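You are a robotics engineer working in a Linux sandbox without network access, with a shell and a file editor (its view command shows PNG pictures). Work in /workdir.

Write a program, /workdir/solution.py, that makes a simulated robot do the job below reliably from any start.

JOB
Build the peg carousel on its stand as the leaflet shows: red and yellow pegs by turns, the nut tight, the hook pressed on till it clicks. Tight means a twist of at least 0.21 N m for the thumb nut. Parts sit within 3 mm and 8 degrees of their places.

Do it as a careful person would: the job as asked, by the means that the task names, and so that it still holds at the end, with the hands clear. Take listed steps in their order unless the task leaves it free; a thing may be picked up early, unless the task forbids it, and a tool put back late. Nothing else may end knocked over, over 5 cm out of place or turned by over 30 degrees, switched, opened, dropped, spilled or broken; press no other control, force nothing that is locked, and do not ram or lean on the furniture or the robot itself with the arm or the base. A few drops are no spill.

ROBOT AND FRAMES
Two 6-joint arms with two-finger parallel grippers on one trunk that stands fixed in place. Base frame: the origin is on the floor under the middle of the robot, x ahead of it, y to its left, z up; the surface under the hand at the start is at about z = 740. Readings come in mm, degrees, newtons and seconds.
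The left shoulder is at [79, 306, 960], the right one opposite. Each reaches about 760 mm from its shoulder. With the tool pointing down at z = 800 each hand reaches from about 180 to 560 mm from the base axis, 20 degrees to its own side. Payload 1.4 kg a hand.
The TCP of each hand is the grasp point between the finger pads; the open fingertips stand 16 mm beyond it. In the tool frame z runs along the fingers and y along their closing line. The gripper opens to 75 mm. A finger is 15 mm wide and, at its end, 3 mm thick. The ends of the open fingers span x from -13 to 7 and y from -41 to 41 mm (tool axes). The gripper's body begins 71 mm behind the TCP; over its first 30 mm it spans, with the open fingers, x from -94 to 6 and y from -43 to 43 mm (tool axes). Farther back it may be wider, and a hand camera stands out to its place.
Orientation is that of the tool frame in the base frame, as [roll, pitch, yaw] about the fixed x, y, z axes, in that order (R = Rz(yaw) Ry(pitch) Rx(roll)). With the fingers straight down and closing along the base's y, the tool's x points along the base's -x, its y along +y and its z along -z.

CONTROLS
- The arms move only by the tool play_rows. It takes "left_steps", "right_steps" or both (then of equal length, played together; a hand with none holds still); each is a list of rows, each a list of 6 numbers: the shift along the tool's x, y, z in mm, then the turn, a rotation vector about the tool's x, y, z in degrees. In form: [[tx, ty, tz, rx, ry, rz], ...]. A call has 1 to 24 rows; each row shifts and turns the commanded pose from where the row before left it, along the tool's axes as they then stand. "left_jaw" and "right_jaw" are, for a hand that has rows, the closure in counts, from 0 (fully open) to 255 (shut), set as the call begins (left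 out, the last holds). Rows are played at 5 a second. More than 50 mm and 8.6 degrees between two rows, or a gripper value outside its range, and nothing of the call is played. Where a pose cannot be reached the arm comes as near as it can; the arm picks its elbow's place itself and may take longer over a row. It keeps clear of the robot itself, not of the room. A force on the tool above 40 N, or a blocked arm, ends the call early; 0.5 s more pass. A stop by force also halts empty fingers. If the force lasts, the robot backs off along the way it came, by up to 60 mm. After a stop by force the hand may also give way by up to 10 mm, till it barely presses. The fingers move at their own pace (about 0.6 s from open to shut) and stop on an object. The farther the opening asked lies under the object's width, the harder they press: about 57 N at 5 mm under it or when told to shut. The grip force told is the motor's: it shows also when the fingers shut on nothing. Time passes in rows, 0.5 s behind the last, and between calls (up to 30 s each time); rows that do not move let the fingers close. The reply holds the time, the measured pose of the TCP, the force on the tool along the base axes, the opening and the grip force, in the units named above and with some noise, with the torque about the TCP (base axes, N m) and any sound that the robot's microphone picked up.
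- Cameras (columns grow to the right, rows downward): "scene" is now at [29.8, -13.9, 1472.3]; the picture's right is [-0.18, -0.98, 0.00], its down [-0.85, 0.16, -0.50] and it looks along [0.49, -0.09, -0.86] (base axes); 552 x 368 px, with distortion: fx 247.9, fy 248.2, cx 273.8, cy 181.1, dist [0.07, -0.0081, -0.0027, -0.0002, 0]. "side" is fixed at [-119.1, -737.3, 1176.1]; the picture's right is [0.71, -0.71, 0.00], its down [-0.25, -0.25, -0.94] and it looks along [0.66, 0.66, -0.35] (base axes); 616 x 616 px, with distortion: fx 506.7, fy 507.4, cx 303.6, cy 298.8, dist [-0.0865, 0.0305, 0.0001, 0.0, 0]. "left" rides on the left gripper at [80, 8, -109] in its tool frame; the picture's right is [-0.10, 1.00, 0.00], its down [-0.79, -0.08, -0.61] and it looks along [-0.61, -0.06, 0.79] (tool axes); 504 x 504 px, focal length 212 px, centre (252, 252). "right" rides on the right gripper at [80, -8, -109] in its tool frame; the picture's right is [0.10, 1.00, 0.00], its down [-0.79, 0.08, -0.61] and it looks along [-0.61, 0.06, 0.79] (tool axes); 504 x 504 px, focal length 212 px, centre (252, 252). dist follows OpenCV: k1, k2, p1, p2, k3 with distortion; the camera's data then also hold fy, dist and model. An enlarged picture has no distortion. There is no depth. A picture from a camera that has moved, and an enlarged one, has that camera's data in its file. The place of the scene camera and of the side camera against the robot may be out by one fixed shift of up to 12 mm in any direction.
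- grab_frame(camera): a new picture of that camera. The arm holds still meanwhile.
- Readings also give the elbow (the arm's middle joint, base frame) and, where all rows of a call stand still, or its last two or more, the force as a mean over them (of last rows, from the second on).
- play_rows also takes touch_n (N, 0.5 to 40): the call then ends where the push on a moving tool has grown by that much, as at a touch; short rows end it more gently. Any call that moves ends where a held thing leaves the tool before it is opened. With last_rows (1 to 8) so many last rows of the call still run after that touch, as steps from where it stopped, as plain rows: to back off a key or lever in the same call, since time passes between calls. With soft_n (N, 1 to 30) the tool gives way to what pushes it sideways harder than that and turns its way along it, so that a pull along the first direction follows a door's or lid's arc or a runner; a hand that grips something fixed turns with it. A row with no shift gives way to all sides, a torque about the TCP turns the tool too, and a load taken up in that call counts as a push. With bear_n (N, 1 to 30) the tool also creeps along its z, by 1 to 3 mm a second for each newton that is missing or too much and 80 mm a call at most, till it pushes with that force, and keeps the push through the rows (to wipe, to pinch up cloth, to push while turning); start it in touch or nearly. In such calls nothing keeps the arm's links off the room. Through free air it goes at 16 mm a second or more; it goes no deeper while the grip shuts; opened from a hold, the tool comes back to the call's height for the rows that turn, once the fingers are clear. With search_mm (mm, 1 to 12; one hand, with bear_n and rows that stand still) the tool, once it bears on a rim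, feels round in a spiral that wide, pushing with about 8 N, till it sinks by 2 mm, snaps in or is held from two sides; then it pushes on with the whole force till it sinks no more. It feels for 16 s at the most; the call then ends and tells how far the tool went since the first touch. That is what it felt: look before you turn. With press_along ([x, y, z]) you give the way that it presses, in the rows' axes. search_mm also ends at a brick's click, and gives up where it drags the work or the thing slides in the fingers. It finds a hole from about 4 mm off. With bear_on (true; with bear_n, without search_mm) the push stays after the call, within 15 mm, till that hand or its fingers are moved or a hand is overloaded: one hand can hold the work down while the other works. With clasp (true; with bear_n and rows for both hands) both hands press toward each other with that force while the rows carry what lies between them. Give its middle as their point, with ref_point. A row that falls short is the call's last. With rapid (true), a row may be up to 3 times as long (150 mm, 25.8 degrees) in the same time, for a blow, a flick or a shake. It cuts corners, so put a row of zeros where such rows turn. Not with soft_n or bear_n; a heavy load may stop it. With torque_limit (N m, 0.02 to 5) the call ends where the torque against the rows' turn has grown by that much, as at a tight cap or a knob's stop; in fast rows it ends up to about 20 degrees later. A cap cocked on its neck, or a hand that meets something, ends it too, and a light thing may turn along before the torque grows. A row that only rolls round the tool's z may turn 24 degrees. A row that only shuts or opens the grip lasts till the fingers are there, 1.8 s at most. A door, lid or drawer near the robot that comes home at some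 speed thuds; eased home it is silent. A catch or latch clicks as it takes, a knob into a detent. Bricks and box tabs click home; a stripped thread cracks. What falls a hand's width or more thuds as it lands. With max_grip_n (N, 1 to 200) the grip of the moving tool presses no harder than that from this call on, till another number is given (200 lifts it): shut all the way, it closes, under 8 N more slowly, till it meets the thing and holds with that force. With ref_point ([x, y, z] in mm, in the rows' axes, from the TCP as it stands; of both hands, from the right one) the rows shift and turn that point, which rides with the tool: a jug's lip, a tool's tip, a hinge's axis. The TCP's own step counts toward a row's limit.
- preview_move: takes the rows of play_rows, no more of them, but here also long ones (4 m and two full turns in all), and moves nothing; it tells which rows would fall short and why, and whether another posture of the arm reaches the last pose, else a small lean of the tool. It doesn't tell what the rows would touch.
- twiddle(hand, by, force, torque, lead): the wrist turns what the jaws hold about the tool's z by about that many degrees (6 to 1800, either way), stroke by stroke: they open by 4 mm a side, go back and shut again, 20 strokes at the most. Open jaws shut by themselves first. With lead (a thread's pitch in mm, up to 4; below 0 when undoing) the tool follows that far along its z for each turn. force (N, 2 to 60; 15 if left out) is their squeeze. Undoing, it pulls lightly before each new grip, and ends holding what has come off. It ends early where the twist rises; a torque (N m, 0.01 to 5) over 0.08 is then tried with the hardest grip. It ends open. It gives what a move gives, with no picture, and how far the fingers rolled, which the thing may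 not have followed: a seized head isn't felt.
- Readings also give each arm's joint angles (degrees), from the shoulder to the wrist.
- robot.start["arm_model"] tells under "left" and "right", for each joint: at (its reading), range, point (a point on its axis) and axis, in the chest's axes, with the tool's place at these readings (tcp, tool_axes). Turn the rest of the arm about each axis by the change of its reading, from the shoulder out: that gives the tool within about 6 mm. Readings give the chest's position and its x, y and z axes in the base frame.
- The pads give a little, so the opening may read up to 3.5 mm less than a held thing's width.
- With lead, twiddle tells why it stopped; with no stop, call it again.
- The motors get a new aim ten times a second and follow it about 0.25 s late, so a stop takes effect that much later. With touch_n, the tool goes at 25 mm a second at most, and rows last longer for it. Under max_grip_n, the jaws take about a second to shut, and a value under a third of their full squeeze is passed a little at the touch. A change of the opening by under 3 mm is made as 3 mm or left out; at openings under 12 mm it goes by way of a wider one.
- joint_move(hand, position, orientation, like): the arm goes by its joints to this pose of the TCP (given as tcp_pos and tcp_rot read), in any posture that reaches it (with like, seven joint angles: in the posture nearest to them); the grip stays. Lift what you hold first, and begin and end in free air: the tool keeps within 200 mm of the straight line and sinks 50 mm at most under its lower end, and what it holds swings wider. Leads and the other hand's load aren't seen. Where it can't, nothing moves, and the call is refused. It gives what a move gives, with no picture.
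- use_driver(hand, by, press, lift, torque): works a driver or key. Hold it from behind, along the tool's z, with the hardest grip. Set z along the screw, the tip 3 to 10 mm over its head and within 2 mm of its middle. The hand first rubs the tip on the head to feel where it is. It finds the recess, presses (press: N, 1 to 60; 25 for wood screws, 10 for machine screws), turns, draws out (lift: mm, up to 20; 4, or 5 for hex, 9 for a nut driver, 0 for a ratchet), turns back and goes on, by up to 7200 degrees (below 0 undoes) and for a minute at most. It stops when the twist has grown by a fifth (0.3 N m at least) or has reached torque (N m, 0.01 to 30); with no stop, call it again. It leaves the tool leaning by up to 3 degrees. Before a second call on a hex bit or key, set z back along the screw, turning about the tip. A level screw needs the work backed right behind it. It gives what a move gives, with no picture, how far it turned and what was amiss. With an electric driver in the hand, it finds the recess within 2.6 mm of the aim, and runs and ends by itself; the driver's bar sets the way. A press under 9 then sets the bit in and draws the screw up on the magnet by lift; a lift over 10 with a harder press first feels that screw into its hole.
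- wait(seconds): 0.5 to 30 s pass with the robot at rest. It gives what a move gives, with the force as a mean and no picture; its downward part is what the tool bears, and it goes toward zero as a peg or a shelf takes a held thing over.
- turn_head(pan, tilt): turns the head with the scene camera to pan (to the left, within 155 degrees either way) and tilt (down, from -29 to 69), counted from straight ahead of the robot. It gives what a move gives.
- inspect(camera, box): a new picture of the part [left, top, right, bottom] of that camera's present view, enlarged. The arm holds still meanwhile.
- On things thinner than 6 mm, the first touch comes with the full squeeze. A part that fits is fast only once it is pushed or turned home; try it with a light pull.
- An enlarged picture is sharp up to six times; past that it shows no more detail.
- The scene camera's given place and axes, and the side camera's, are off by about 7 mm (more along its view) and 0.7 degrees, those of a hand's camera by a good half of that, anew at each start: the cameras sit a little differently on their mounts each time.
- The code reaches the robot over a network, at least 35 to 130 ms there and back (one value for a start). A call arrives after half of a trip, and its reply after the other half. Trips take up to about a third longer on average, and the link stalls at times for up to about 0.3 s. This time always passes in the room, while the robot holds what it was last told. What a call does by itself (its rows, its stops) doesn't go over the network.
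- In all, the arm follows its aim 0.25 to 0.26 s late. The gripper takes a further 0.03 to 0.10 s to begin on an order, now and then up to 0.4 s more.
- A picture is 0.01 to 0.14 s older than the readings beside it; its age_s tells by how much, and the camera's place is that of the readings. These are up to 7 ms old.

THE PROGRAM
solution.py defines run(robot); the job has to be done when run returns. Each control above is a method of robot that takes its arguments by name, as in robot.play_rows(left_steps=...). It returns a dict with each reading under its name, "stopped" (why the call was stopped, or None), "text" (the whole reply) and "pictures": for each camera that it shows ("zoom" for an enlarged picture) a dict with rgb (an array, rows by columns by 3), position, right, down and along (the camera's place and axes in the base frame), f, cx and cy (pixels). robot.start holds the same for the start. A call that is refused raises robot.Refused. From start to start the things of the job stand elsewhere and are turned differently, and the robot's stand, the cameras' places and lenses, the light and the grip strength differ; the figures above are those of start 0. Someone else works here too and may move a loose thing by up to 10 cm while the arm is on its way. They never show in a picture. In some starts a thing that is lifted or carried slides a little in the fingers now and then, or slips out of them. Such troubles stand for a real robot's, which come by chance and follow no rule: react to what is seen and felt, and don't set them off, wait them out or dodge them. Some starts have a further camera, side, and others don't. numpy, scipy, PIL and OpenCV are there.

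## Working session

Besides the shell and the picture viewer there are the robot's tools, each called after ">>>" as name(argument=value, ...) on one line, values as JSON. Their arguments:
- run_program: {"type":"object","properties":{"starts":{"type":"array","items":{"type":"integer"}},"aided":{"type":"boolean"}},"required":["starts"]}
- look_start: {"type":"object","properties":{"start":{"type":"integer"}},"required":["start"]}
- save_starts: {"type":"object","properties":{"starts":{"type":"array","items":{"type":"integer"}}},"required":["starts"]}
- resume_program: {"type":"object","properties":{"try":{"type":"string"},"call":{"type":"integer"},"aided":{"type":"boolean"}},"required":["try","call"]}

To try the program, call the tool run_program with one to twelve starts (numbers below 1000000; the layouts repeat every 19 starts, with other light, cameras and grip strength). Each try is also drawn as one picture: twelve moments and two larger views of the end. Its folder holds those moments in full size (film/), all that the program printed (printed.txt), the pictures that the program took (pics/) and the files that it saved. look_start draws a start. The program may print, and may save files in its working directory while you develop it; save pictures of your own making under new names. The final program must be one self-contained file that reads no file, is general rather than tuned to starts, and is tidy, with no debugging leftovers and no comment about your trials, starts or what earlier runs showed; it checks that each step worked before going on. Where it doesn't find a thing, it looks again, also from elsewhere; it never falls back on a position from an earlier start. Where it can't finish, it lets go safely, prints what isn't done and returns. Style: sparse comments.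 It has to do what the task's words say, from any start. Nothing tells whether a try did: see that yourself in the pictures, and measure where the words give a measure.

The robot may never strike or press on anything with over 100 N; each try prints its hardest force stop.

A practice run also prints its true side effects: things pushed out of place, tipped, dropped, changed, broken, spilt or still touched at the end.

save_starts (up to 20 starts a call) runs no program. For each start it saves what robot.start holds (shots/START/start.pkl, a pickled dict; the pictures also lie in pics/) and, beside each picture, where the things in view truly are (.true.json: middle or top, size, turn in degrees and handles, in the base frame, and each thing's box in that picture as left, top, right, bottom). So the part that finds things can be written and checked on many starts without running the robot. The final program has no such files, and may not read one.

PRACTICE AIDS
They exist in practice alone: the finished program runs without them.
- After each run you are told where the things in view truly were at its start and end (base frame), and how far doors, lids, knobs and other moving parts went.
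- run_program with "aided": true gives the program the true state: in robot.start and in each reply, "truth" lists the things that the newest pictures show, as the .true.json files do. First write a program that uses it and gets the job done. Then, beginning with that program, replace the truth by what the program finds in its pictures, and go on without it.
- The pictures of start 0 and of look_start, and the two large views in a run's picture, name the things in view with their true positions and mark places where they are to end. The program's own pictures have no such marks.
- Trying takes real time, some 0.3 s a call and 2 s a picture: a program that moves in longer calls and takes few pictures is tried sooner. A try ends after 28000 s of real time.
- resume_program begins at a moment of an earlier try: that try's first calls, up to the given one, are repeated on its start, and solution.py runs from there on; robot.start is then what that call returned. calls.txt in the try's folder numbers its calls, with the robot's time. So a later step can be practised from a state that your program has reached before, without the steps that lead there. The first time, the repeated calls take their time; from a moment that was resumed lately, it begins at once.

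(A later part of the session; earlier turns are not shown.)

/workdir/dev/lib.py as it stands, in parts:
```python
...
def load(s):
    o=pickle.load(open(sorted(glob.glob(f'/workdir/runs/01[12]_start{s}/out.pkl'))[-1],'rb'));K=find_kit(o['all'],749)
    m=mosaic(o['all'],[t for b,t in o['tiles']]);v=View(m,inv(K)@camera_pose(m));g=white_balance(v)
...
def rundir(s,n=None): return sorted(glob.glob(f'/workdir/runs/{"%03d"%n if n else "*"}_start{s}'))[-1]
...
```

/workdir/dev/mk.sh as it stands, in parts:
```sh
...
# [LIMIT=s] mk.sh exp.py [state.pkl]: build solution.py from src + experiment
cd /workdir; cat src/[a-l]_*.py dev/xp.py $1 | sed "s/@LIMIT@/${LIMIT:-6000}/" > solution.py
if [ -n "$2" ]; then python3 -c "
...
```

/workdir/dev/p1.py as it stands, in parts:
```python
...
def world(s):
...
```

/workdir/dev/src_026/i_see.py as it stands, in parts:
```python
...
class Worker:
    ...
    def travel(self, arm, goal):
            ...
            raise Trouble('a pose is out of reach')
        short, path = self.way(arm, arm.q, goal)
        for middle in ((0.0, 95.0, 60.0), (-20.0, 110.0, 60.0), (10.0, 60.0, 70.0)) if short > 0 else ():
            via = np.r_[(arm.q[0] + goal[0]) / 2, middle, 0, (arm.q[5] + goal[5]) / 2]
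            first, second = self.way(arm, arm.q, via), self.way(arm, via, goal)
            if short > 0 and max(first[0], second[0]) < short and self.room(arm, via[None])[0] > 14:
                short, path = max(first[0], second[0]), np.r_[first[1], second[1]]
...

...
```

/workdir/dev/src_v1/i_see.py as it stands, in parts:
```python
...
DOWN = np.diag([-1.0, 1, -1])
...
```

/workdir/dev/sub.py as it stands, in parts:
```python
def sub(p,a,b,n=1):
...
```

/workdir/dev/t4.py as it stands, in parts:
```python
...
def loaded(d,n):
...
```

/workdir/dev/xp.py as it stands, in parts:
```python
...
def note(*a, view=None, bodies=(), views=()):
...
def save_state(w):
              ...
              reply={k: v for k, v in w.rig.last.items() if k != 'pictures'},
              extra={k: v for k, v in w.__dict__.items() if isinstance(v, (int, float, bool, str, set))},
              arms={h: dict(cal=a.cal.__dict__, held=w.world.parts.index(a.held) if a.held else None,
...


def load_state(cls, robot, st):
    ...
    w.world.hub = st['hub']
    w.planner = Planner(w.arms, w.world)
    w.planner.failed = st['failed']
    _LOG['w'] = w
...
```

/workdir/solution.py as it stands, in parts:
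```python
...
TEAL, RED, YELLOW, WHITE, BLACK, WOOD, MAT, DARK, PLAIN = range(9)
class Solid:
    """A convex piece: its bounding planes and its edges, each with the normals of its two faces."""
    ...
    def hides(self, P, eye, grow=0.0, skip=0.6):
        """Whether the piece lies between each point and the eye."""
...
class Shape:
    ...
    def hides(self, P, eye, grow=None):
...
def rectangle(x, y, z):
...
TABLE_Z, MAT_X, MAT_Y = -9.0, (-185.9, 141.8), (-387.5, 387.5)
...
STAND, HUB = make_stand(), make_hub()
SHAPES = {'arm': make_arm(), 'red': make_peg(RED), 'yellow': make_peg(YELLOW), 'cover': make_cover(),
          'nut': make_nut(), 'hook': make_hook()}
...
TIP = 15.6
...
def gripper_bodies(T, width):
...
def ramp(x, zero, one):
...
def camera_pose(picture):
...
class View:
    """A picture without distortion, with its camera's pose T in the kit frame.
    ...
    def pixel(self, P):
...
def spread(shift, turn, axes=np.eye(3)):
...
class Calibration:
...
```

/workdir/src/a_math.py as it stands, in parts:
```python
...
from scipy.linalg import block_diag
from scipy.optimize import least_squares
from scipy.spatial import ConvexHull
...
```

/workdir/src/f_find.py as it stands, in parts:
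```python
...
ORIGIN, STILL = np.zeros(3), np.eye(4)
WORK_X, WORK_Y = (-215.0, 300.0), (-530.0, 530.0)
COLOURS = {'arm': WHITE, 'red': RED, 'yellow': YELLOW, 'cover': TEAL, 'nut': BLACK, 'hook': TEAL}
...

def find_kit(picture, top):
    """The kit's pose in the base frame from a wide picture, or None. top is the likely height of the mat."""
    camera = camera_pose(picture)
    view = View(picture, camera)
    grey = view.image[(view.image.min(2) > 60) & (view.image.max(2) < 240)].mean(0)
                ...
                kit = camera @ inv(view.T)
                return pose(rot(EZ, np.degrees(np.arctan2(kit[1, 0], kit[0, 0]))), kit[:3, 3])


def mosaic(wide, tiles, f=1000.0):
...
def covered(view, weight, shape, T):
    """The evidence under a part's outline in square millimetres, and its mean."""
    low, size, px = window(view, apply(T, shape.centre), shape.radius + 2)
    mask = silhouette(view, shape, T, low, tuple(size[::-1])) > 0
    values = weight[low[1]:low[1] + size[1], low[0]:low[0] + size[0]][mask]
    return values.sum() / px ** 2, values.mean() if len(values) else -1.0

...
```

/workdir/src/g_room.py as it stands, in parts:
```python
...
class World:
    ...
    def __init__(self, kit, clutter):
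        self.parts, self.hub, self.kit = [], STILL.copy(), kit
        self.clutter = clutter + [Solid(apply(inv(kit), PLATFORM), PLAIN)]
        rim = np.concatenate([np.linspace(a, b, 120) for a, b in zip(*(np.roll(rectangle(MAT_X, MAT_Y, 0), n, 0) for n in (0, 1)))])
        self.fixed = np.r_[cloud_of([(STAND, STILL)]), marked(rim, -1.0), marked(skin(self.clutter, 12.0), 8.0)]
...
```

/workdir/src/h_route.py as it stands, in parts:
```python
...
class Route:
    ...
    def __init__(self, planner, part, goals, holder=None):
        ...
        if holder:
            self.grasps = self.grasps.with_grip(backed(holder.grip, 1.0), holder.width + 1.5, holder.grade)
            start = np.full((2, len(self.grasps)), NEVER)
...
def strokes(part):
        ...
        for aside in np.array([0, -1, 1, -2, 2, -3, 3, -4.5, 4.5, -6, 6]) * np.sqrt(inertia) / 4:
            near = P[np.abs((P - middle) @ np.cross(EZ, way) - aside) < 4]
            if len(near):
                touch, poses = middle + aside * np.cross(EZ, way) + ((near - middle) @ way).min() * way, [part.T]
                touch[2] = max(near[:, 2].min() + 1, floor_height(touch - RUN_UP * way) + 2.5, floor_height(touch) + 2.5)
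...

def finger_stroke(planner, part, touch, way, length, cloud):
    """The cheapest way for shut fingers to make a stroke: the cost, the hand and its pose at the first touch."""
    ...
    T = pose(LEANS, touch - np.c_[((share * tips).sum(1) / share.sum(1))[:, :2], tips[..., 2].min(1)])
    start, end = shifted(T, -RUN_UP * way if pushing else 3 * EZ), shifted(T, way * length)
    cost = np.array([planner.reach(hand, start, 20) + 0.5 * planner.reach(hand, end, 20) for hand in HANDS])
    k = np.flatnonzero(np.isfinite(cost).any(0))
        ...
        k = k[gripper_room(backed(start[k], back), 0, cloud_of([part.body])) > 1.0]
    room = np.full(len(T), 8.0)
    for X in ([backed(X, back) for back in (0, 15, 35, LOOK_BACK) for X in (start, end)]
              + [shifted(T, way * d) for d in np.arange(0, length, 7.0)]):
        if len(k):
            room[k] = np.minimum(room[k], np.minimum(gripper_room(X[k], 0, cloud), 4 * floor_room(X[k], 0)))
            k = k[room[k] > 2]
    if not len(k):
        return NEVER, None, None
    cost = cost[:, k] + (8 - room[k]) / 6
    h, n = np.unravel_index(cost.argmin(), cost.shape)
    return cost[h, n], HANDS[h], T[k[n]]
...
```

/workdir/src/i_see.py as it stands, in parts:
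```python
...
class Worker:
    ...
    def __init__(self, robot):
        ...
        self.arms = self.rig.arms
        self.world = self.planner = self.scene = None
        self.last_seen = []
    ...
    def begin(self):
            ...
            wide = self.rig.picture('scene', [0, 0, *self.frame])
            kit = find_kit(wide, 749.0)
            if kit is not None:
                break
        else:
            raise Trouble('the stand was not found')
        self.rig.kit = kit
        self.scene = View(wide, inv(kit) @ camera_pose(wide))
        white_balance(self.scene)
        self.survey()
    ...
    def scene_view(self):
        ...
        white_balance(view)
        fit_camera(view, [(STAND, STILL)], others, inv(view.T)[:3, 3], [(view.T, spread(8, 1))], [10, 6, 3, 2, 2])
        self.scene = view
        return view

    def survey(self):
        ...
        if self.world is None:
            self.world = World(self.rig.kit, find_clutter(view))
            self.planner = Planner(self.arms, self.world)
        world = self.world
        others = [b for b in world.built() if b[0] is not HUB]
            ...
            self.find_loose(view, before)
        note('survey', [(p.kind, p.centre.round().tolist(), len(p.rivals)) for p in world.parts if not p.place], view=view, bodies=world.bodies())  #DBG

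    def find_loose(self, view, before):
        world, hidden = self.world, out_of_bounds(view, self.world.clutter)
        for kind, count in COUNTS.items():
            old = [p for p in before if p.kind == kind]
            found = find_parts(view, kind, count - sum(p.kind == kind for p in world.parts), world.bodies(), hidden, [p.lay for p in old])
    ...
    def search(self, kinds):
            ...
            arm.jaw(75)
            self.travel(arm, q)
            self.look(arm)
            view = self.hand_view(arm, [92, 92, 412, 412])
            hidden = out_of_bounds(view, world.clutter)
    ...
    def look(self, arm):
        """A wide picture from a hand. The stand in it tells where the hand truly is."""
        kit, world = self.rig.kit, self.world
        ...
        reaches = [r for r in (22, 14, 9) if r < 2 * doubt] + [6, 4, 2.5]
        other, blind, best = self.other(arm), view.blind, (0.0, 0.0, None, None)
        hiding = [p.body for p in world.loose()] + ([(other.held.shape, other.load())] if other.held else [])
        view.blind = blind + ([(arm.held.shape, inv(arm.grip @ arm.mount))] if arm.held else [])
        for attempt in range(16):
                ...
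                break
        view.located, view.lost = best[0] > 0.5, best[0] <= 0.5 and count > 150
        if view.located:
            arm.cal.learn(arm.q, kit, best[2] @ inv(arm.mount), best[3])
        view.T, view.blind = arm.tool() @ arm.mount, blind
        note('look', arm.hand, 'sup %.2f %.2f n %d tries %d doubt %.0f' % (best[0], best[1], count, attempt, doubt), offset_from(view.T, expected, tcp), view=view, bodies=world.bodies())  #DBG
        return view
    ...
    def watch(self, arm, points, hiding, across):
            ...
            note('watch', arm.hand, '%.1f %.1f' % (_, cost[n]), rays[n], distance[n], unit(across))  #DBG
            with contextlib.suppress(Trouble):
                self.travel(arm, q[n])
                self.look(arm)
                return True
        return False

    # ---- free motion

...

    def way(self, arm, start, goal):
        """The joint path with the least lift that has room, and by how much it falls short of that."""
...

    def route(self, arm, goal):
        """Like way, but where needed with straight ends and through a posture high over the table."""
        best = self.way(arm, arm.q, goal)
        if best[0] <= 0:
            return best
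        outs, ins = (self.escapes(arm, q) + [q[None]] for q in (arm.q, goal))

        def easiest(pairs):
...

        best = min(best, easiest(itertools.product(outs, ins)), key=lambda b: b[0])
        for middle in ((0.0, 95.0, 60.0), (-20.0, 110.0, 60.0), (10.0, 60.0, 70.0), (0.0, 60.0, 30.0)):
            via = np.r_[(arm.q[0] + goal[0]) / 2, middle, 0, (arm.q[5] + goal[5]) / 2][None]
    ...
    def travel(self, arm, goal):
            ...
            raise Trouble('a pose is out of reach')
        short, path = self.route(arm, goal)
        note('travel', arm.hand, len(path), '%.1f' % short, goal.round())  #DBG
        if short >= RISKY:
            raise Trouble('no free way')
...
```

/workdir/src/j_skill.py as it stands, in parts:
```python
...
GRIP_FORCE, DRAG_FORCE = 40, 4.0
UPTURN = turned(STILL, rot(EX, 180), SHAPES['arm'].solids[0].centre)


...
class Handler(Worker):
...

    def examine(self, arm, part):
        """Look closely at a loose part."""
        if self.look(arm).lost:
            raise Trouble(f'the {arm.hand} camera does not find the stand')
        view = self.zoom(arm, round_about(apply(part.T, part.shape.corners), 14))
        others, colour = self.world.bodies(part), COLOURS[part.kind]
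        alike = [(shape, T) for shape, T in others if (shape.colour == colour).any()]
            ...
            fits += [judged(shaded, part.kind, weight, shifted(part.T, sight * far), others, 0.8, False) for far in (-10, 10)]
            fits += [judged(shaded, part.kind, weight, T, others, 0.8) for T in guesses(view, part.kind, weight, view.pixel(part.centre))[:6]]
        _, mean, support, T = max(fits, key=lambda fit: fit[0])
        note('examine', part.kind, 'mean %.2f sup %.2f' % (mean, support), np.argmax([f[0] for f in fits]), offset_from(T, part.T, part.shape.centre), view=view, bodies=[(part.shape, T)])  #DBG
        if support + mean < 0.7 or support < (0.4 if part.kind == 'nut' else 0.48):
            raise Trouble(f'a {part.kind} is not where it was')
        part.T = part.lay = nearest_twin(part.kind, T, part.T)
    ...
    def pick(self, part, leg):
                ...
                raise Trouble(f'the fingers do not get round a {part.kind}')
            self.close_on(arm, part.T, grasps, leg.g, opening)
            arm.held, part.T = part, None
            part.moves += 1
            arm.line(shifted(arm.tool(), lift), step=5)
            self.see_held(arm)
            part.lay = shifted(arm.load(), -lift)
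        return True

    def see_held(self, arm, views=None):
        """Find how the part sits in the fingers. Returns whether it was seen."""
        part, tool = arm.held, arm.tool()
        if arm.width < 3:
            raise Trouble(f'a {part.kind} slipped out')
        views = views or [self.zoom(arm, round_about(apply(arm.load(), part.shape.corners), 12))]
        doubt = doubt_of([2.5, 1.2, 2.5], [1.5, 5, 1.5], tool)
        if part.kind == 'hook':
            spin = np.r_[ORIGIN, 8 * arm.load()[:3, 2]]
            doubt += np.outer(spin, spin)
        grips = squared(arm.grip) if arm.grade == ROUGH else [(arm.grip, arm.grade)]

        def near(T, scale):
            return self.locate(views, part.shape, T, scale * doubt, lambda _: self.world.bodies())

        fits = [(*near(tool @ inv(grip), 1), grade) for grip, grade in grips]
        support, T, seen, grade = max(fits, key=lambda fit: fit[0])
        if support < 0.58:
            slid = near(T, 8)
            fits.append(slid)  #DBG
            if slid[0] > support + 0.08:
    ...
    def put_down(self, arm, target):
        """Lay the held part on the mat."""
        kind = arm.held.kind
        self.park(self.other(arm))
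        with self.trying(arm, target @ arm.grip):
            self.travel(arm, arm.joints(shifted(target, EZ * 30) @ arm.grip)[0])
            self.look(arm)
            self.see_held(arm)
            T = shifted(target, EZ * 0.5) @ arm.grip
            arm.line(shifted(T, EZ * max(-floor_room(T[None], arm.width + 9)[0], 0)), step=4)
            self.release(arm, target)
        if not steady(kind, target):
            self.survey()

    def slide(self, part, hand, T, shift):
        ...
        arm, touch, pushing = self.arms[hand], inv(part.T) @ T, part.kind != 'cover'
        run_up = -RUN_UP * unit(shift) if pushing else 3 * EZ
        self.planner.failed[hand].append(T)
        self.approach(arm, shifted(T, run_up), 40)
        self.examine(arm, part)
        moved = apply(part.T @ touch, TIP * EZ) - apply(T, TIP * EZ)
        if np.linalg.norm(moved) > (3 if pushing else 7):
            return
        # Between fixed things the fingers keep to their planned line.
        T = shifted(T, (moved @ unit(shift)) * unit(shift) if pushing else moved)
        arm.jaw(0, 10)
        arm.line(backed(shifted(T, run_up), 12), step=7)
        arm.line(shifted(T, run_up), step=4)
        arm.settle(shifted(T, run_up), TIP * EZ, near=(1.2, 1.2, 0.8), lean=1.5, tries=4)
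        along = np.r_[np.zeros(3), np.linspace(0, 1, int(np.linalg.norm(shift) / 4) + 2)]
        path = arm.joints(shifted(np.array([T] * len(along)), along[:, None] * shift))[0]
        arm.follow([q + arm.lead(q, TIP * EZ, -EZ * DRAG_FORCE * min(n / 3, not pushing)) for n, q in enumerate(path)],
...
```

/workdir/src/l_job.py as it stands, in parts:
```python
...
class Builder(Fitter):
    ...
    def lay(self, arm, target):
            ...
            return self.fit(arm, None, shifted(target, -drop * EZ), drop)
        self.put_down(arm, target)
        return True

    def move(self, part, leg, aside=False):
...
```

```bash
cd /workdir; W=200 dev/ctx.sh 029 11 1350 14 14 | cut -c1-220; cat dev/ctx.sh; cat dev/p4.py
```

```text
1338 2147s survey [('yellow', [-136.0, -226.0, 12.0], 0)]  [v336]
1338 2147s plan yellow [-136. -226.   12.]  right pass 6.0 cpu 0.9 
1342 2161s look right sup 0.84 0.84 n 667 tries 5 doubt 4 [-2.37 10.73 -0.14  0.54 -0.26 -0.53]  [v337]
1343 2161s examine yellow mean 0.68 sup 0.75 0 [ 0.15 -0.98 -0.21  1.7   3.36 -0.19]  [v338]
1346 2168s at 0.7 [ 0.22  0.84 -0.39 -0.01  0.12  0.23] [0.2 1.5 2. ] 
1347 2168s refit yellow [  0.87   0.   152.  ] [ 0.4  -0.43 -0.17  0.56 -0.08 -0.02]  [v339]
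1348 2169s grip width 20.2 of 21.0 [-0.1   1.32 -0.78 -0.48  0.26  0.29] 
1350 2170s held yellow ['0.85'] [-0.09 -0.15  0.8  -0.35  0.25  0.7 ] 0.85 1.0  [v340]
1350 2170s plan yellow held  right stop 4.8 cpu 0.8 
1350 2170s TROUBLE no free way 
1350 2170s plan yellow held aside right stop 5.2 cpu 0.4 
1350 2170s TROUBLE no free way 
1350 2170s plan yellow held aside right stop 6.4 cpu 0.4 
1350 2170s TROUBLE no free way 
1350 2170s plan yellow held aside right stop 7.6 cpu 0.5 
1350 2170s TROUBLE no free way 
1350 2170s plan yellow held aside right stop 8.8 cpu 0.4 
1350 2170s TROUBLE no free way 
1350 2170s plan yellow held aside right stop 8.2 cpu 0.4 
1350 2170s TROUBLE no free way 
1350 2170s plan yellow held aside right stop 8.1 cpu 0.5 
1350 2170s TROUBLE no free way 
1350 2170s plan yellow held aside right stop 9.7 cpu 0.5 
1350 2170s TROUBLE no free way 
1350 2170s plan yellow held aside right stop 8.5 cpu 0.5 
1350 2170s TROUBLE no free way 
1350 2170s plan yellow held aside right stop 7.8 cpu 0.5 
1350 2170s TROUBLE no free way 
1350 2170s plan yellow held aside right stop 8.4 cpu 0.4 
1350 2170s TROUBLE no free way 
1350 2170s plan yellow held aside right stop 8.3 cpu 0.5 
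1350 2170s TROUBLE no free way 
1350 2170s plan yellow held aside right stop 10.0 cpu 0.5 
1350 2170s TROUBLE no free way 
1350 2170s plan yellow held aside right stop 8.8 cpu 0.5 
1350 2170s TROUBLE no free way 
1350 2170s plan yellow held aside right stop 8.3 cpu 0.5 
1350 2170s TROUBLE no free way 
1350 2170s plan yellow held aside right stop 9.0 cpu 0.5 
1350 2170s TROUBLE no free way 
1350 2170s plan yellow held aside right stop 10.7 cpu 0.5 
1350 2170s TROUBLE no free way 
1350 2170s plan yellow held aside right stop 9.1 cpu 0.5 
1352 2202s look right sup 0.62 0.62 n 468 tries 4 doubt 4 [-2.54  0.55 -0.2   0.3   0.04 -0.22]  [v341]
1353 2202s held yellow ['0.87'] [-0.12 -0.02  0.33  0.18 -1.04 -0.04] 0.87 1.0  [v342]
#!/bin/bash
# ctx.sh RUN START CALL before after [filter]
awk -v a=$(($3-$4)) -v b=$(($3+$5)) '($1>=a && $1<=b)' /workdir/runs/$1_start$2/out.txt | grep -vE "${6:-STATE|shows|travel|hub \[}" | cut -c1-${W:-200}
# offline: whole-job plans
exec(open('/workdir/dev/p1.py').read().split("if __name__")[0])
class Ar:
    def __init__(s,h): s.hand=h;s.held=None
class Sim(Builder):
    def __init__(s,n): s.world,s.planner=world(n);s.arms={h:Ar(h) for h in HANDS};s.log=[]
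    def pick(s,part,leg):
        a=s.arms[leg.hand];G=GRASPS[part.kind];a.grip,a.width,a.grade=G.T[leg.g],G.width[leg.g]-1.5,G.grade[leg.g]
        s.log.append(f' |{part.kind[:3]}{leg.hand[0].upper()}{leg.cost:.1f}'+'?'*int(a.grade==ROUGH))
        if a.grade==ROUGH: a.grip,a.grade=squared(a.grip)[int(abs(a.grip[2,1])>.707)];a.width=11
        part.lay=part.T@G.T[leg.g]@inv(a.grip);a.held=part;part.T=None;part.passed=False;part.moves+=1;return True
    def hand_over(s,a,leg):
        b=s.arms[OTHER[a.hand]];G=GRASPS[a.held.kind];g=leg.detail;b.grip,b.width,b.grade=G.T[g],G.width[g]-1.5,G.grade[g];b.held,a.held=a.held,None;s.log.append('P');b.held.passed=True;return b
    def put_down(s,a,T):
        p=a.held;a.held=None;p.passed=False;s.log.append('S' if steady(p.kind,T) else 's')
        if not steady(p.kind,T):
            r=max((X for X,_ in RESTS[p.kind]),key=lambda X:X[2,:3]@T[2,:3]);R=swing(T[:3,:3]@r[2,:3],EZ)@T[:3,:3];X=resting(p.kind,R);T=shifted(X,(apply(T,p.shape.centre)-apply(X,p.shape.centre))*[1,1,0])
        p.T=p.lay=T
    def fit(s,a,place,seat,drop): p=a.held;p.T=p.lay=s.seat(place,seat);p.place=place;p.passed=False;p.fast=p.kind=='hook';a.held=None;s.log.append('F%d'%(place[1]//30) if place else 'H');return True
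    def tighten(s,p):
        p.fast=True
    def survey(s): pass
    def slide(s,p,h,T,d): p.T=p.lay=shifted(p.T,d);p.moves+=1;s.log.append(f' |DRAG{p.kind}')
if __name__=='__main__':
  for n in map(int,sys.argv[1:] or range(19)):
    s=Sim(n);t=time.time()
    try:
        for _ in range(34):
            if not s.step(): break
            s.advance(s.step())
    except Trouble as e: s.log.append(' TROUBLE %s'%e)
    print(n,'%.0fs'%(time.time()-t),''.join(s.log),flush=True)
```

```bash
cd /workdir; export OMP_NUM_THREADS=1; cat > dev/t7.py <<'E'
exec(open('/workdir/dev/t4.py').read().split("if __name__")[0])
w=loaded(rundir('11'),1350);arm=w.arms['right'];T=arm.tool()
print(T[:3,3],T[:3,2],T[:3,1],'load',apply(arm.load(),arm.held.shape.centre),arm.load()[:3,2],'lay',apply(arm.held.lay,arm.held.shape.centre),w.room(arm,arm.q[None]),arm.joints(T)[1])
print([ (len(p),w.room(arm,p).round(1)) for p in w.escapes(arm,arm.q)])
t=time.time()
off=np.moveaxis(np.mgrid[-13:14,-13:14,-2:12],0,-1)*7.0
q,m=arm.joints(shifted(np.tile(T,(*off.shape[:3],1,1)),off));print(time.time()-t,(m>0).mean())
room=np.full(m.shape,-np.inf);room[m>0]=w.room(arm,q[m>0]);print(time.time()-t)
from scipy.ndimage import minimum_filter
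price=np.where(room>0.5,1+np.maximum(8-room,0)**2/4,np.inf);togo=np.where(room>20,0,np.inf)
for _ in range(40): togo=np.minimum(togo,minimum_filter(togo,3,mode='constant',cval=np.inf)+price)
c=np.array([13,13,2]);print(togo[tuple(c)])
while togo[tuple(c)]>0:
    n=np.clip(c+np.mgrid[-1:2,-1:2,-1:2].reshape(3,-1).T,0,np.array(togo.shape)-1);c=n[togo[tuple(n.T)].argmin()];print(off[tuple(c)],room[tuple(c)],m[tuple(c)])
E
python3 dev/t7.py
```

```text
[-171.35 -182.89   35.71] [ 0.42 -0.35 -0.84] [-0.64 -0.77 -0.01] load [-145.09 -205.25   25.56] [-0.76  0.65 -0.05] lay [-135.69 -227.95    8.36] [10.5] 30.461252204490734
[(2, array([10.5, 14. ])), (2, array([10.5, 13.6]))]
0.004781484603881836 1.0
2.4026377201080322
16.038922316899846
[-7.  7. -7.] 8.438717870644115 31.27444542118613
[-14.  14.   0.] 8.5 32.29426534420337
[-21.  21.   7.] 9.003637313842773 33.43562268340172
[-28.  28.  14.] 4.92005610661289 34.695026137650586
[-28.  35.  14.] 4.890396346608327 36.49098990418449
[-21.  42.   7.] 5.0 38.81223686788189
[-21.  49.   7.] 9.0 40.35535907790532
[-14.  56.   0.] 11.101801872253418 39.7562785234215
[-7. 63.  7.] 22.438717870644112 39.189697718630754
```

```bash
cd /workdir; export OMP_NUM_THREADS=1; cat > dev/t7.py <<'E'
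exec(open('/workdir/dev/t4.py').read().split("if __name__")[0])
w=loaded(rundir('11'),1350);arm=w.arms['right'];T=arm.tool();other=w.other(arm)
print(arm.q, other.q, [ (s.low.round(),s.high.round()) for s in w.world.clutter])
for d in ([0,0,0],[0,0,14],[0,0,28],[0,0,50],[-14,0,0],[-28,0,0],[-28,0,28],[-28,28,14],[-28,28,40],[-50,0,50]):
    q=arm.joints(shifted(T,d))[0][None];X=arm.tool(q);cloud=w.world.cloud()
    print(d,gripper_room(X,arm.width,cloud),floor_room(X,arm.width),w.world.wrist_room('right',q),arms_apart('right',q,other.q),part_room('yellow',X@inv(arm.grip),cloud))
E
python3 dev/t7.py; grep -n "def arms_apart" -A14 src/a_math.py;  grep -n "def link_points" -A14 src/a_math.py
```

```text
[ 54.1   30.93 129.54  18.25  31.22 -86.29] [ 94.98  -9.56 105.08  80.08  -0.16  -0.29] [(array([ 206., -234.,   -9.]), array([386., 209., 261.])), (array([100., 420.,  -9.]), array([322., 591., 101.])), (array([-601., -487.,  -46.]), array([-344.,  394.,  149.]))]
[0, 0, 0] [14.46] [19.83] [33.46] [161.33] [10.5]
[0, 0, 14] [14.46] [33.83] [33.38] [161.35] [-1.35]
[0, 0, 28] [13.97] [47.83] [33.31] [160.64] [-4.5]
[0, 0, 50] [94.] [69.83] [33.19] [155.43] [12.19]
[-14, 0, 0] [11.24] [19.95] [19.3] [159.16] [13.12]
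[-28, 0, 0] [-1.48] [26.45] [5.12] [157.03] [99.]
[-28, 0, 28] [10.71] [54.45] [4.99] [154.57] [8.85]
[-28, 28, 14] [7.] [40.45] [4.92] [146.89] [9.67]
[-28, 28, 40] [14.24] [66.45] [4.81] [139.9] [9.94]
[-50, 0, 50] [-0.96] [78.83] [9.85] [144.61] [99.]
133:def arms_apart(hand, q, other_q):
134-    """The room between the links of the two arms."""
135-    apart = np.linalg.norm(link_points(hand, q)[..., None, :] - link_points(OTHER[hand], other_q)[..., None, :, :], axis=-1)
136-    apart[..., -1, -1] += 100
137-    return (apart.min((-1, -2)) - 115) / 2
138-
139-
140-def fk(hand, q):
141-    return arm_chain(hand, q)[0]
142-
143-
144-def ik(hand, T, zero=0.0):
145-    """Joint readings (elbow up) and the margin in degrees to the nearest limit; below 0 is out of reach."""
146-    R = T[..., :3, :3]
147-    w = T[..., :3, 3] - R @ TOOL_OFFSET - ARM_BASE[hand]
126:def link_points(hand, q):
127-    """Points along the forearm, in the wrist's motors and in the palm."""
128-    T, joints = arm_chain(hand, q * np.array([1, 1, 1, 1, 1, 0]))
129-    elbow, pitch, wrist = np.moveaxis(joints[..., 1:, :], -2, 0)
130-    return np.stack([elbow, (elbow + pitch) / 2, pitch, wrist, wrist - 60 * T[..., :3, 0], wrist + 95 * T[..., :3, 2]], -2)
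131-
132-
133-def arms_apart(hand, q, other_q):
134-    """The room between the links of the two arms."""
135-    apart = np.linalg.norm(link_points(hand, q)[..., None, :] - link_points(OTHER[hand], other_q)[..., None, :, :], axis=-1)
136-    apart[..., -1, -1] += 100
137-    return (apart.min((-1, -2)) - 115) / 2
138-
139-
140-def fk(hand, q):
```

```bash
cd /workdir; export OMP_NUM_THREADS=1; cp -r src dev/src_029; cat > /tmp/e.py <<'E'
exec(open('/workdir/dev/sub.py').read())
# ---- world that can be moved
sub('src/g_room.py','''        self.parts, self.hub, self.kit = [], STILL.copy(), kit
        self.clutter = clutter + [Solid(apply(inv(kit), PLATFORM), PLAIN)]
        rim''','''        self.parts, self.hub = [], STILL.copy()
        self.standing = [apply(kit, solid.points) for solid in clutter] + [PLATFORM]
        self.move_kit(kit)

    def move_kit(self, kit):
        """Take the kit to have this pose in the base frame."""
        self.kit, self.clutter = kit, [Solid(apply(inv(kit), points), PLAIN) for points in self.standing]
        rim''')
sub('src/i_see.py','''        fit_camera(view, [(STAND, STILL)], others, inv(view.T)[:3, 3], [(view.T, spread(8, 1))], [10, 6, 3, 2, 2])
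        self.scene = view
        return view
''','''        for anew in (False, True):
            if anew:
                view.T = inv(find_kit(wide)) @ camera_pose(wide)
            support = fit_camera(view, [(STAND, STILL)], others, inv(view.T)[:3, 3], [(view.T, spread(8, 1))], [10, 6, 3, 2, 2])[1]
            note('scene', '%.2f' % support)  #DBG
            if support > 0.5:
                break
        self.scene = view
        return view

    def follow_kit(self):
        """Take note if the head sees that the kit's board has been shifted."""
        corners, head = rectangle(MAT_X, MAT_Y, 0), inv(self.rig.kit) @ self.head
        rays = apply(inv(self.scene.T), corners) @ head[:3, :3].T
        seen = head[:3, 3] - rays * head[2, 3] / rays[:, 2:]
        note('board', (seen - corners)[:, :2].ravel())  #DBG
        if np.linalg.norm(seen - corners, axis=1).max() > 3:
            a, b = corners - corners.mean(0), seen - seen.mean(0)
            R = rot(EZ, np.degrees(np.arctan2(np.cross(a, b)[:, 2].sum(), (a * b).sum())))
            self.rig.kit = self.rig.kit @ pose(R, seen.mean(0) - R @ corners.mean(0))
            self.world.move_kit(self.rig.kit)
            for arm in self.arms.values():
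                arm.cal.P[6:8, 6:8] += np.diag([25.0, 25.0])
''')
sub('src/i_see.py','''            self.world = World(self.rig.kit, find_clutter(view))
            self.planner = Planner(self.arms, self.world)
''','''            self.world, self.head = World(self.rig.kit, find_clutter(view)), self.rig.kit @ view.T
            self.planner = Planner(self.arms, self.world)
        self.follow_kit()
''')
sub('src/i_see.py','self.world = self.planner = self.scene = None','self.world = self.planner = self.scene = self.head = None')
sub('src/i_see.py','''            kit = find_kit(wide, 749.0)
            if kit is not None:
                break
        else:
            raise Trouble('the stand was not found')
        self.rig.kit = kit
        self.scene = View(wide, inv(kit) @ camera_pose(wide))
''','''            with contextlib.suppress(Trouble):
                self.rig.kit = find_kit(wide)
                break
        else:
            raise Trouble('the stand is not seen')
        self.scene = View(wide, inv(self.rig.kit) @ camera_pose(wide))
''')
sub('src/f_find.py','''def find_kit(picture, top):
    """The kit's pose in the base frame from a wide picture, or None. top is the likely height of the mat."""
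    camera = camera_pose(picture)
''','''def find_kit(picture):
    """The kit's pose in the base frame from a wide picture."""
    camera, top = camera_pose(picture), TABLE_HEIGHT - TABLE_Z
''')
sub('src/f_find.py','''                return pose(rot(EZ, np.degrees(np.arctan2(kit[1, 0], kit[0, 0]))), kit[:3, 3])
''','''                return pose(rot(EZ, np.degrees(np.arctan2(kit[1, 0], kit[0, 0]))), kit[:3, 3])
    raise Trouble('the stand is not seen')
''')
sub('src/f_find.py','WORK_X, WORK_Y = (-215.0, 300.0), (-530.0, 530.0)','TABLE_HEIGHT, WORK_X, WORK_Y = 740.0, (-215.0, 300.0), (-530.0, 530.0)')
# ---- lost looks
sub('src/i_see.py','''        view.located, view.lost = best[0] > 0.5, best[0] <= 0.5 and count > 150
        if view.located:
            arm.cal.learn(arm.q, kit, best[2] @ inv(arm.mount), best[3])
        view.T, view.blind = arm.tool() @ arm.mount, blind
''','''        if best[0] > 0.5:
            arm.cal.learn(arm.q, kit, best[2] @ inv(arm.mount), best[3])
        view.T, view.blind = arm.tool() @ arm.mount, blind  #DBG
''')
sub('src/i_see.py','''bodies=world.bodies())  #DBG
        return view

    def fit_mount''','''bodies=world.bodies())  #DBG
        if best[0] < 0.4 and count > 150:
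            raise Trouble(f'the {arm.hand} camera does not find the stand')
        return best[0] > 0.5

    def fit_mount''')
sub('src/i_see.py','''        other, blind, best = self.other(arm), view.blind, (0.0, 0.0, None, None)
''','''        other, best = self.other(arm), (0.0, 0.0, None, None)
        blind = list(view.blind)  #DBG
''')
sub('src/i_see.py','''        view.blind = blind + ([(arm.held.shape, inv(arm.grip @ arm.mount))] if arm.held else [])''','''        view.blind += [(arm.held.shape, inv(arm.grip @ arm.mount))] if arm.held else []''')
sub('src/i_see.py','''"""A wide picture from a hand. The stand in it tells where the hand truly is."""''','''"""Find where a hand truly is from the stand in its picture. Returns whether enough of that was in view."""''')
sub('src/i_see.py','''                self.travel(arm, q)
                located += self.look(arm).located
''','''                with contextlib.suppress(Trouble):
                    self.travel(arm, q)
                    located += self.look(arm)
''')
# ---- ways round corners
sub('src/i_see.py','''    def way(self, arm, start, goal):''','''    def wriggles(self, arm, q):
        """A way round corners from joint positions up into the open, if there is one."""
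        shifts = np.moveaxis(np.mgrid[-13:14, -13:14, -2:13], 0, -1) * 7.0
        paths, margin = arm.joints(shifted(np.tile(arm.tool(q), (*shifts.shape[:3], 1, 1)), shifts))
        cell, room = (13, 13, 2), np.full(margin.shape, -NEVER)
        fine = margin >= min(margin[cell], 0)
        room[fine] = self.room(arm, paths[fine])
        price = np.where(room > min(room[cell] - 0.5, 2), 1 + np.maximum(9 - room, 0) ** 2 / 4, NEVER)
        left = np.where((room > 14) & (shifts[..., 2] == shifts[..., 2].max()), 0, NEVER)
        for _ in range(50):
            left = np.minimum(left, minimum_filter(left, 3, mode='nearest') + price)
        path, steps = [q], np.mgrid[-1:2, -1:2, -1:2].reshape(3, -1).T
        while 0 < left[cell] < NEVER:
            near = np.clip(steps + cell, 0, np.array(left.shape) - 1)
            cell = tuple(near[left[tuple(near.T)].argmin()])
            path += [(path[-1] + paths[cell]) / 2, paths[cell]]
        return [np.array(path)] * (len(path) > 1)

    def way(self, arm, start, goal):''')
sub('src/i_see.py','''    def route(self, arm, goal):
        """Like way, but where needed with straight ends and through a posture high over the table."""
        best = self.way(arm, arm.q, goal)
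        if best[0] <= 0:
            return best
        outs, ins = (self.escapes(arm, q) + [q[None]] for q in (arm.q, goal))
''','''    def route(self, arm, goal, ends):
        """Like way, but with the ends that a method finds, and if need be through a posture high over the table."""
        outs, ins = (ends(arm, q) + [q[None]] for q in (arm.q, goal))
''')
sub('src/i_see.py','''        best = min(best, easiest(itertools.product(outs, ins)), key=lambda b: b[0])
''','''        best = easiest(itertools.product(outs, ins))
''')
sub('src/i_see.py','''        short, path = self.route(arm, goal)
''','''        short, path = self.way(arm, arm.q, goal)
        for enough, ends in ((0, self.escapes), (RISKY, self.wriggles)):
            if short > enough:
                short, path = min((short, path), self.route(arm, goal, ends), key=lambda b: b[0])
''')
sub('src/i_see.py','if short >= RISKY:','if short > RISKY:')
sub('src/a_math.py','from scipy.optimize','from scipy.ndimage import minimum_filter\nfrom scipy.optimize')
# ---- examine
sub('src/f_find.py','''    """The evidence under a part's outline in square millimetres, and its mean."""
    low, size, px = window''','''    """The sum and the mean of the evidence under a part's outline."""
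    low, size, _ = window''')
sub('src/f_find.py','return values.sum() / px ** 2, values','return values.sum(), values')
sub('src/j_skill.py','''    def examine(self, arm, part):
        """Look closely at a loose part."""
        if self.look(arm).lost:
            raise Trouble(f'the {arm.hand} camera does not find the stand')
        view = self.zoom(arm, round_about(apply(part.T, part.shape.corners), 14))
''','''    def in_sight(self, arm, part, T):
        """How well a hand's camera shows a part from a tool pose, from 0 to 1."""
        P, eye = apply(part.T, SKINS[part.shape][::8]), (T @ arm.mount)[:3, 3]
        bodies = self.world.bodies(part) + gripper_bodies(T, arm.width)
        hidden = np.any([shape.hides(apply(inv(X), P), apply(inv(X), eye), 0) for shape, X in bodies], 0)
        return (1 - hidden.mean()) * ramp(unit(eye - part.centre)[2], 0.0, 0.4)

    def vantage(self, arm, part):
        """The joints from which a hand sees a part much better than it does now, or None."""
        now = self.in_sight(arm, part, arm.tool())
        note('in sight', '%.2f' % now)  #DBG
        if now > 0.6:
            return None
        T = pose(OUTLOOKS, part.centre - OUTLOOKS @ (arm.mount[:3, 3] + 215 * arm.mount[:3, :3] @ GAZE))
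        q, margin = arm.joints(T)
        k = np.flatnonzero(margin > 6)
        k = k[np.argsort(np.abs(q[k] - arm.q).sum(1))[:200]]
        k = k[self.room(arm, q[k]) > 16][:60] if len(k) else k
        worth = [self.in_sight(arm, part, T[n]) - np.abs(q[n] - arm.q).sum() / 1000 for n in k]
        return q[k[np.argmax(worth)]] if max(worth, default=0) > now + 0.05 else None

    def examine(self, arm, part):
        """Look closely at a loose part, from elsewhere if it is hidden from where the hand is."""
        home, better = arm.q, self.vantage(arm, part)
        if better is not None:
            self.travel(arm, better)
        self.look(arm)
        self.fit_lying(part, self.zoom(arm, round_about(apply(part.T, part.shape.corners), 14)))
        if better is not None:
            self.travel(arm, home)
            self.look(arm)

    def fit_lying(self, part, view):
        """Find how a loose part lies from a close view."""
''')
sub('src/j_skill.py','''view.pixel(part.centre))[:6]]
        _, mean, support, T = max(fits, key=lambda fit: fit[0])
''','''view.pixel(part.centre))[:6]]
            fits += [judged(shaded, part.kind, weight, part.T @ roll, others, 0.9) for roll in ROLLS if part.kind == 'arm']
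        least_support = 0.4 if part.kind == 'nut' else 0.48
        _, mean, support, T = max(fits, key=lambda fit: fit[0] * (1 if fit[1] + fit[2] > 0.7 and fit[2] > least_support else 0.8))
''')
sub('src/j_skill.py',"support < (0.4 if part.kind == 'nut' else 0.48):","support < least_support:")
sub('src/j_skill.py','''UPTURN = turned(STILL, rot(EX, 180), SHAPES['arm'].solids[0].centre)
''','''ROLLS = [turned(STILL, rot(EX, a), SHAPES['arm'].solids[0].centre) for a in (180, 90, -90)]
UPTURN = ROLLS[0]
OUTLOOKS = np.array([rot(EZ, yaw) @ rot(EY, -tilt) @ DOWN @ rot(EZ, roll) for yaw in range(0, 360, 20)
                     for tilt in (0, 20, 40) for roll in range(-150, 181 if tilt else -149, 30)])
''')
# ---- gripping and lifting
sub('src/j_skill.py','''            self.close_on(arm, part.T, grasps, leg.g, opening)
            arm.held, part.T = part, None
            part.moves += 1
            arm.line(shifted(arm.tool(), lift), step=5)
            self.see_held(arm)
            part.lay = shifted(arm.load(), -lift)
        return True
''','''            self.close_on(arm, part.T, grasps, leg.g, opening)
            # Too wide a grip on a hanging peg has the rack in it as well.
            for rise in (2, 4):
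                if part.kind in PEGS and hanging(part.T) and arm.width > width[0] + 0.3:
                    arm.jaw(opening)
                    arm.settle(shifted(T, rise * EZ), near=(1.0, 1.0, 0.6), lean=1.2, tries=6)
                    self.close_on(arm, part.T, grasps, leg.g, opening)
            arm.held, part.T, part.lay = part, None, part.T
            part.moves += 1
            self.lift(arm, lift)
            self.see_held(arm)
            part.lay = shifted(arm.load(), -lift)
        return True

    def lift(self, arm, shift):
        """Lift the gripped part. If it doesn't come, it is let go where it was."""
        start, part = arm.tool(), arm.held
        for share, most in ((15 / np.linalg.norm(shift), 7), (1, 9)):
            goal = shifted(start, share * shift)
            with contextlib.suppress(Trouble):
                arm.line(goal, step=5)
            note('lift', offset_from(arm.tool(), goal, ORIGIN), arm.force)  #DBG
            if gap(arm.tool(), goal)[0] > most:
                with contextlib.suppress(Trouble):
                    arm.line(start, step=5)
                self.release(arm, part.lay)
                raise Trouble(f'a {part.kind} does not come up')
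''')
sub('src/j_skill.py','''        if part.kind == 'hook':
            spin = np.r_[ORIGIN, 8 * arm.load()[:3, 2]]
            doubt += np.outer(spin, spin)
        grips = squared(arm.grip) if arm.grade == ROUGH else [(arm.grip, arm.grade)]
''','''        grips = squared(arm.grip) if arm.grade == ROUGH and arm.width < 12.6 else [(arm.grip, arm.grade)]
        if part.kind == 'hook' or grips[0][1] == ROUGH:
            spin = np.r_[ORIGIN, 8 * arm.load()[:3, 2 if part.kind == 'hook' else 0]]
            doubt += np.outer(spin, spin)
''')
sub('src/h_route.py','holder.width + 1.5, holder.grade)','holder.width + 1.5, min(holder.grade, INTERIM))')
sub('src/j_skill.py','''        """Lay the held part on the mat."""
        kind = arm.held.kind
        self.park(self.other(arm))
        with self.trying(arm, target @ arm.grip):
            self.travel(arm, arm.joints(shifted(target, EZ * 30) @ arm.grip)[0])
            self.look(arm)
            self.see_held(arm)
            T = shifted(target, EZ * 0.5) @ arm.grip
            arm.line(shifted(T, EZ * max(-floor_room(T[None], arm.width + 9)[0], 0)), step=4)
            self.release(arm, target)
        if not steady(kind, target):
            self.survey()
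''','''        """Lay the held part on the mat. Returns False if its grip won't do for that."""
        kind, planned = arm.held.kind, target @ arm.grip
        self.park(self.other(arm))
        with self.trying(arm, planned):
            self.travel(arm, arm.joints(shifted(planned, EZ * 30))[0])
            self.look(arm)
            self.see_held(arm)
            T = shifted(target, EZ * 0.5) @ arm.grip
            T = shifted(T, EZ * max(-floor_room(T[None], arm.width + 9)[0], 0))
            if gap(planned, T)[1] > 12 or arm.joints(T)[1] < -2:
                note('poor grip', gap(planned, T), arm.joints(T)[1])  #DBG
                return False
            arm.line(T, step=4)
            self.release(arm, target)
        if not steady(kind, target):
            self.survey()
        return True
''')
sub('src/l_job.py','''        self.put_down(arm, target)
        return True
''','''        return self.put_down(arm, target)
''')
# ---- slides
sub('src/j_skill.py','''        run_up = -RUN_UP * unit(shift) if pushing else 3 * EZ
        self.planner.failed[hand].append(T)
        self.approach(arm, shifted(T, run_up), 40)
        self.examine(arm, part)
        moved = apply(part.T @ touch, TIP * EZ) - apply(T, TIP * EZ)
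        if np.linalg.norm(moved) > (3 if pushing else 7):
            return
        # Between fixed things the fingers keep to their planned line.
        T = shifted(T, (moved @ unit(shift)) * unit(shift) if pushing else moved)
''','''        run_up = -RUN_UP * unit(shift) if pushing else 3 * EZ
        self.planner.failed[hand].append(T)
        self.approach(arm, shifted(T, run_up), 40)
        self.examine(arm, part)
        moved = (apply(part.T @ touch, TIP * EZ) - apply(T, TIP * EZ)) * [1, 1, not pushing]
        # Between fixed things the fingers keep to their planned line.
        if stroke_room(shifted(T, moved)[None], run_up, shift, self.world.cloud(part))[0] < 2:
            aside = moved - (moved @ unit(shift)) * unit(shift)
            if np.linalg.norm(aside) > 3:
                return
            moved -= aside
        if np.linalg.norm(moved) > 12 or gap(part.T @ touch, T)[1] > 25 and pushing:
            return
        T = shifted(T, moved)
''')
sub('src/h_route.py','''            near = P[np.abs((P - middle) @ np.cross(EZ, way) - aside) < 4]
            if len(near):
''','''            across = (P - middle) @ np.cross(EZ, way) - aside
            near = P[np.abs(across) < 4]
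            if len(near) and across.min() < -3 and across.max() > 3:
''')
sub('src/h_route.py','''def finger_stroke(planner''','''def stroke_room(T, run_up, shift, cloud):
    """The room that shut fingers have as they come, make a stroke and leave, for each pose at the first touch."""
    room = np.full(len(T), 8.0)
    for X in ([backed(shifted(T, end), back) for back in (0, 15, 35, LOOK_BACK) for end in (run_up, shift)]
              + [shifted(T, share * shift) for share in np.arange(0, 1, 7 / np.linalg.norm(shift))]):
        k = np.flatnonzero(room > 2)
        if len(k):
            room[k] = np.minimum(room[k], np.minimum(gripper_room(X[k], 0, cloud), 4 * floor_room(X[k], 0)))
    return room


def finger_stroke(planner''')
sub('src/h_route.py','''    start, end = shifted(T, -RUN_UP * way if pushing else 3 * EZ), shifted(T, way * length)
''','''    run_up = -RUN_UP * way if pushing else 3 * EZ
    start, end = shifted(T, run_up), shifted(T, way * length)
''')
sub('src/h_route.py','''    room = np.full(len(T), 8.0)
    for X in ([backed(X, back) for back in (0, 15, 35, LOOK_BACK) for X in (start, end)]
              + [shifted(T, way * d) for d in np.arange(0, length, 7.0)]):
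        if len(k):
            room[k] = np.minimum(room[k], np.minimum(gripper_room(X[k], 0, cloud), 4 * floor_room(X[k], 0)))
            k = k[room[k] > 2]
    if not len(k):
        return NEVER, None, None
    cost = cost[:, k] + (8 - room[k]) / 6
''','''    room = stroke_room(T[k], run_up, way * length, cloud)
    if not (room > 2).any():
        return NEVER, None, None
    cost = np.where(room > 2, cost[:, k] + (8 - room) / 6, NEVER)
''')
sub('dev/xp.py',"isinstance(v, (int, float, bool, str, set))","isinstance(v, (int, float, bool, str, set, np.ndarray))")
sub('dev/xp.py',"    w.planner = Planner(w.arms, w.world)\n","    w.head = st['kit'] @ w.scene.T if w.head is None else w.head\n    w.planner = Planner(w.arms, w.world)\n")
E
python3 /tmp/e.py; grep -n "find_kit(" dev/*.py | cut -c1-100 | head; LIMIT=5400 dev/mk.sh dev/full.py; python3 -m pyflakes solution.py 2>/dev/null | head
```

```text
dev/exp6.py:7:    hub=find_kit(p,749)[:3,3]+[0,0,79];out['hub']=hub
dev/lib.py:20:    o=pickle.load(open(sorted(glob.glob(f'/workdir/runs/01[12]_start{s}/out.pkl'))[-1]
dev/s1.py:3:    o=pickle.load(open(sorted(glob.glob(f'/workdir/runs/01[12]_start{s}/out.pkl'))[-1],'
```

```bash
cd /workdir; export OMP_NUM_THREADS=1; cat > /tmp/e.py <<'E'
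exec(open('/workdir/dev/sub.py').read())
sub('src/j_skill.py','''        start, part = arm.tool(), arm.held
        for share''','''        start, part, width = arm.tool(), arm.held, arm.width
        for share''')
sub('src/j_skill.py','''                with contextlib.suppress(Trouble):
                    arm.line(start, step=5)
                self.release''','''                with contextlib.suppress(Trouble):
                    arm.line(start if arm.width > width - 3 else arm.tool(), step=5)
                self.release''')
sub('dev/lib.py',"find_kit(o['all'],749)","find_kit(o['all'])")
E
python3 /tmp/e.py; cat > dev/t7.py <<'E'
exec(open('/workdir/dev/t4.py').read().split("if __name__")[0])
w=loaded(rundir('11'),1350);arm=w.arms['right']
t=time.time();p=w.wriggles(arm,arm.q);print(time.time()-t,w.room(arm,p[0]).round(),(arm.tool(p[0])[::2,:3,3]-arm.tool()[:3,3]).round())
print(w.route(arm,PARK['right'],w.wriggles)[0],time.time()-t)
# in_sight over examines
for s in (0,4,7,9,12,17,8):
    d=rundir(str(s),29);L=open(d+'/out.txt').read().split('\n');states=sorted(int(f[-8:-4]) for f in glob.glob(d+'/state*.pkl'))
    for l in L:
        if ' examine ' in l:
            x=l.split();n=int(x[0]);st=max(k for k in states if k<=n);v=pickle.load(open(d+'/'+x[-1][1:-1]+'.pkl','rb'))
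            w=loaded(d,st);c=apply(v['bodies'][0][1],SHAPES[x[3]].centre)
            part=min((p for p in w.world.loose() if p.kind==x[3]),key=lambda p:np.linalg.norm(p.centre-c),default=None)
            if part is None: continue
            hand=[y for y in L if ' look ' in y and int(y.split()[0])<=n][-1].split()[3];arm=w.arms[hand];arm.width=45
            arm.q=arm.joints(v['T']@inv(arm.mount))[0]
            now=w.in_sight(arm,part,arm.tool())
            if now<0.7 or float(x[7])<0.65:
                note=lambda *a,**k:0
                t=time.time();q=w.vantage(arm,part)
                print(s,n,x[3],'mean',x[5],'sup',x[7],'now %.2f'%now,None if q is None else '-> %.2f %.0f'%(w.in_sight(arm,part,arm.tool(q)),np.abs(q-arm.q).sum()),'%.1fs'%(time.time()-t))
E
python3 dev/t7.py
```

```text
2.434724807739258 [10. 10. 10. 10.  8.  9.  9.  7.  5.  5.  5.  6.  5.  7.  9.  9. 11.  8. 10. 14. 12. 11. 16. 14. 10. 12. 13. 16. 44.] [[  0.   0.   0.]
 [ -7.   7.  -0.]
 [-14.  14.  -0.]
 [-21.  21.   7.]
 [-28.  28.  14.]
 [-28.  35.  21.]
 [-21.  42.  28.]
 [-21.  49.  35.]
 [-21.  42.  42.]
 [-28.  35.  49.]
 [-28.  28.  56.]
 [-28.  21.  63.]
 [-35.  14.  70.]
 [-28.   7.  77.]
 [-21.  -0.  84.]]
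-30.2984130841146 4.985675096511841
0 399 arm mean 0.13 sup 0.22 now 1.00 None 0.0s
0 696 cover mean 0.95 sup 0.97 now 0.65 None 0.0s
4 78 nut mean 0.60 sup 0.59 now 1.00 None 0.0s
4 969 yellow mean 0.43 sup 0.87 now 0.62 None 0.0s
4 1051 red mean -0.04 sup 0.82 now 0.08 -> 1.00 220 0.1s
4 1054 red mean 0.17 sup 0.71 now 0.20 None 0.0s
4 1061 red mean -1.00 sup 0.00 now 1.00 None 0.0s
4 1125 red mean 0.34 sup 0.96 now 0.43 None 0.0s
7 319 arm mean 0.58 sup 0.48 now 0.99 None 0.0s
7 346 arm mean 0.89 sup 0.54 now 1.00 None 0.0s
7 489 nut mean 0.64 sup 0.57 now 1.00 None 0.0s
7 955 red mean 0.26 sup 0.88 now 0.55 None 0.0s
7 1109 red mean 0.72 sup 0.34 now 1.00 None 0.0s
7 1332 red mean 0.71 sup 0.34 now 1.00 None 0.0s
7 1345 red mean 0.31 sup 0.24 now 0.90 None 0.0s
7 1386 red mean 0.72 sup 0.37 now 1.00 None 0.0s
7 1399 red mean 0.31 sup 0.24 now 0.91 None 0.0s
9 114 arm mean 0.68 sup 0.33 now 0.83 None 0.0s
9 240 arm mean 0.64 sup 0.79 now 0.63 None 0.0s
9 502 nut mean -1.00 sup 0.00 now 1.00 None 0.0s
9 1037 red mean 0.66 sup 0.97 now 0.14 None 0.0s
12 191 arm mean 0.53 sup 0.47 now 1.00 None 0.0s
12 467 cover mean 0.88 sup 0.94 now 0.61 None 0.0s
12 969 red mean 0.50 sup 0.99 now 0.69 None 0.0s
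12 1008 red mean 0.36 sup 0.92 now 0.69 None 0.0s
12 1157 red mean 0.70 sup 0.93 now 0.25 -> 0.83 219 0.0s
17 43 yellow mean 0.92 sup 0.60 now 1.00 None 0.0s
17 988 red mean 0.70 sup 0.60 now 1.00 None 0.0s
8 39 red mean 0.79 sup 0.51 now 0.88 None 0.0s
8 353 arm mean 0.36 sup 0.81 now 0.66 None 0.0s
8 423 arm mean 0.90 sup 0.07 now 0.52 -> 1.00 52 0.1s
8 893 red mean 0.52 sup 0.86 now 0.66 None 0.0s
```

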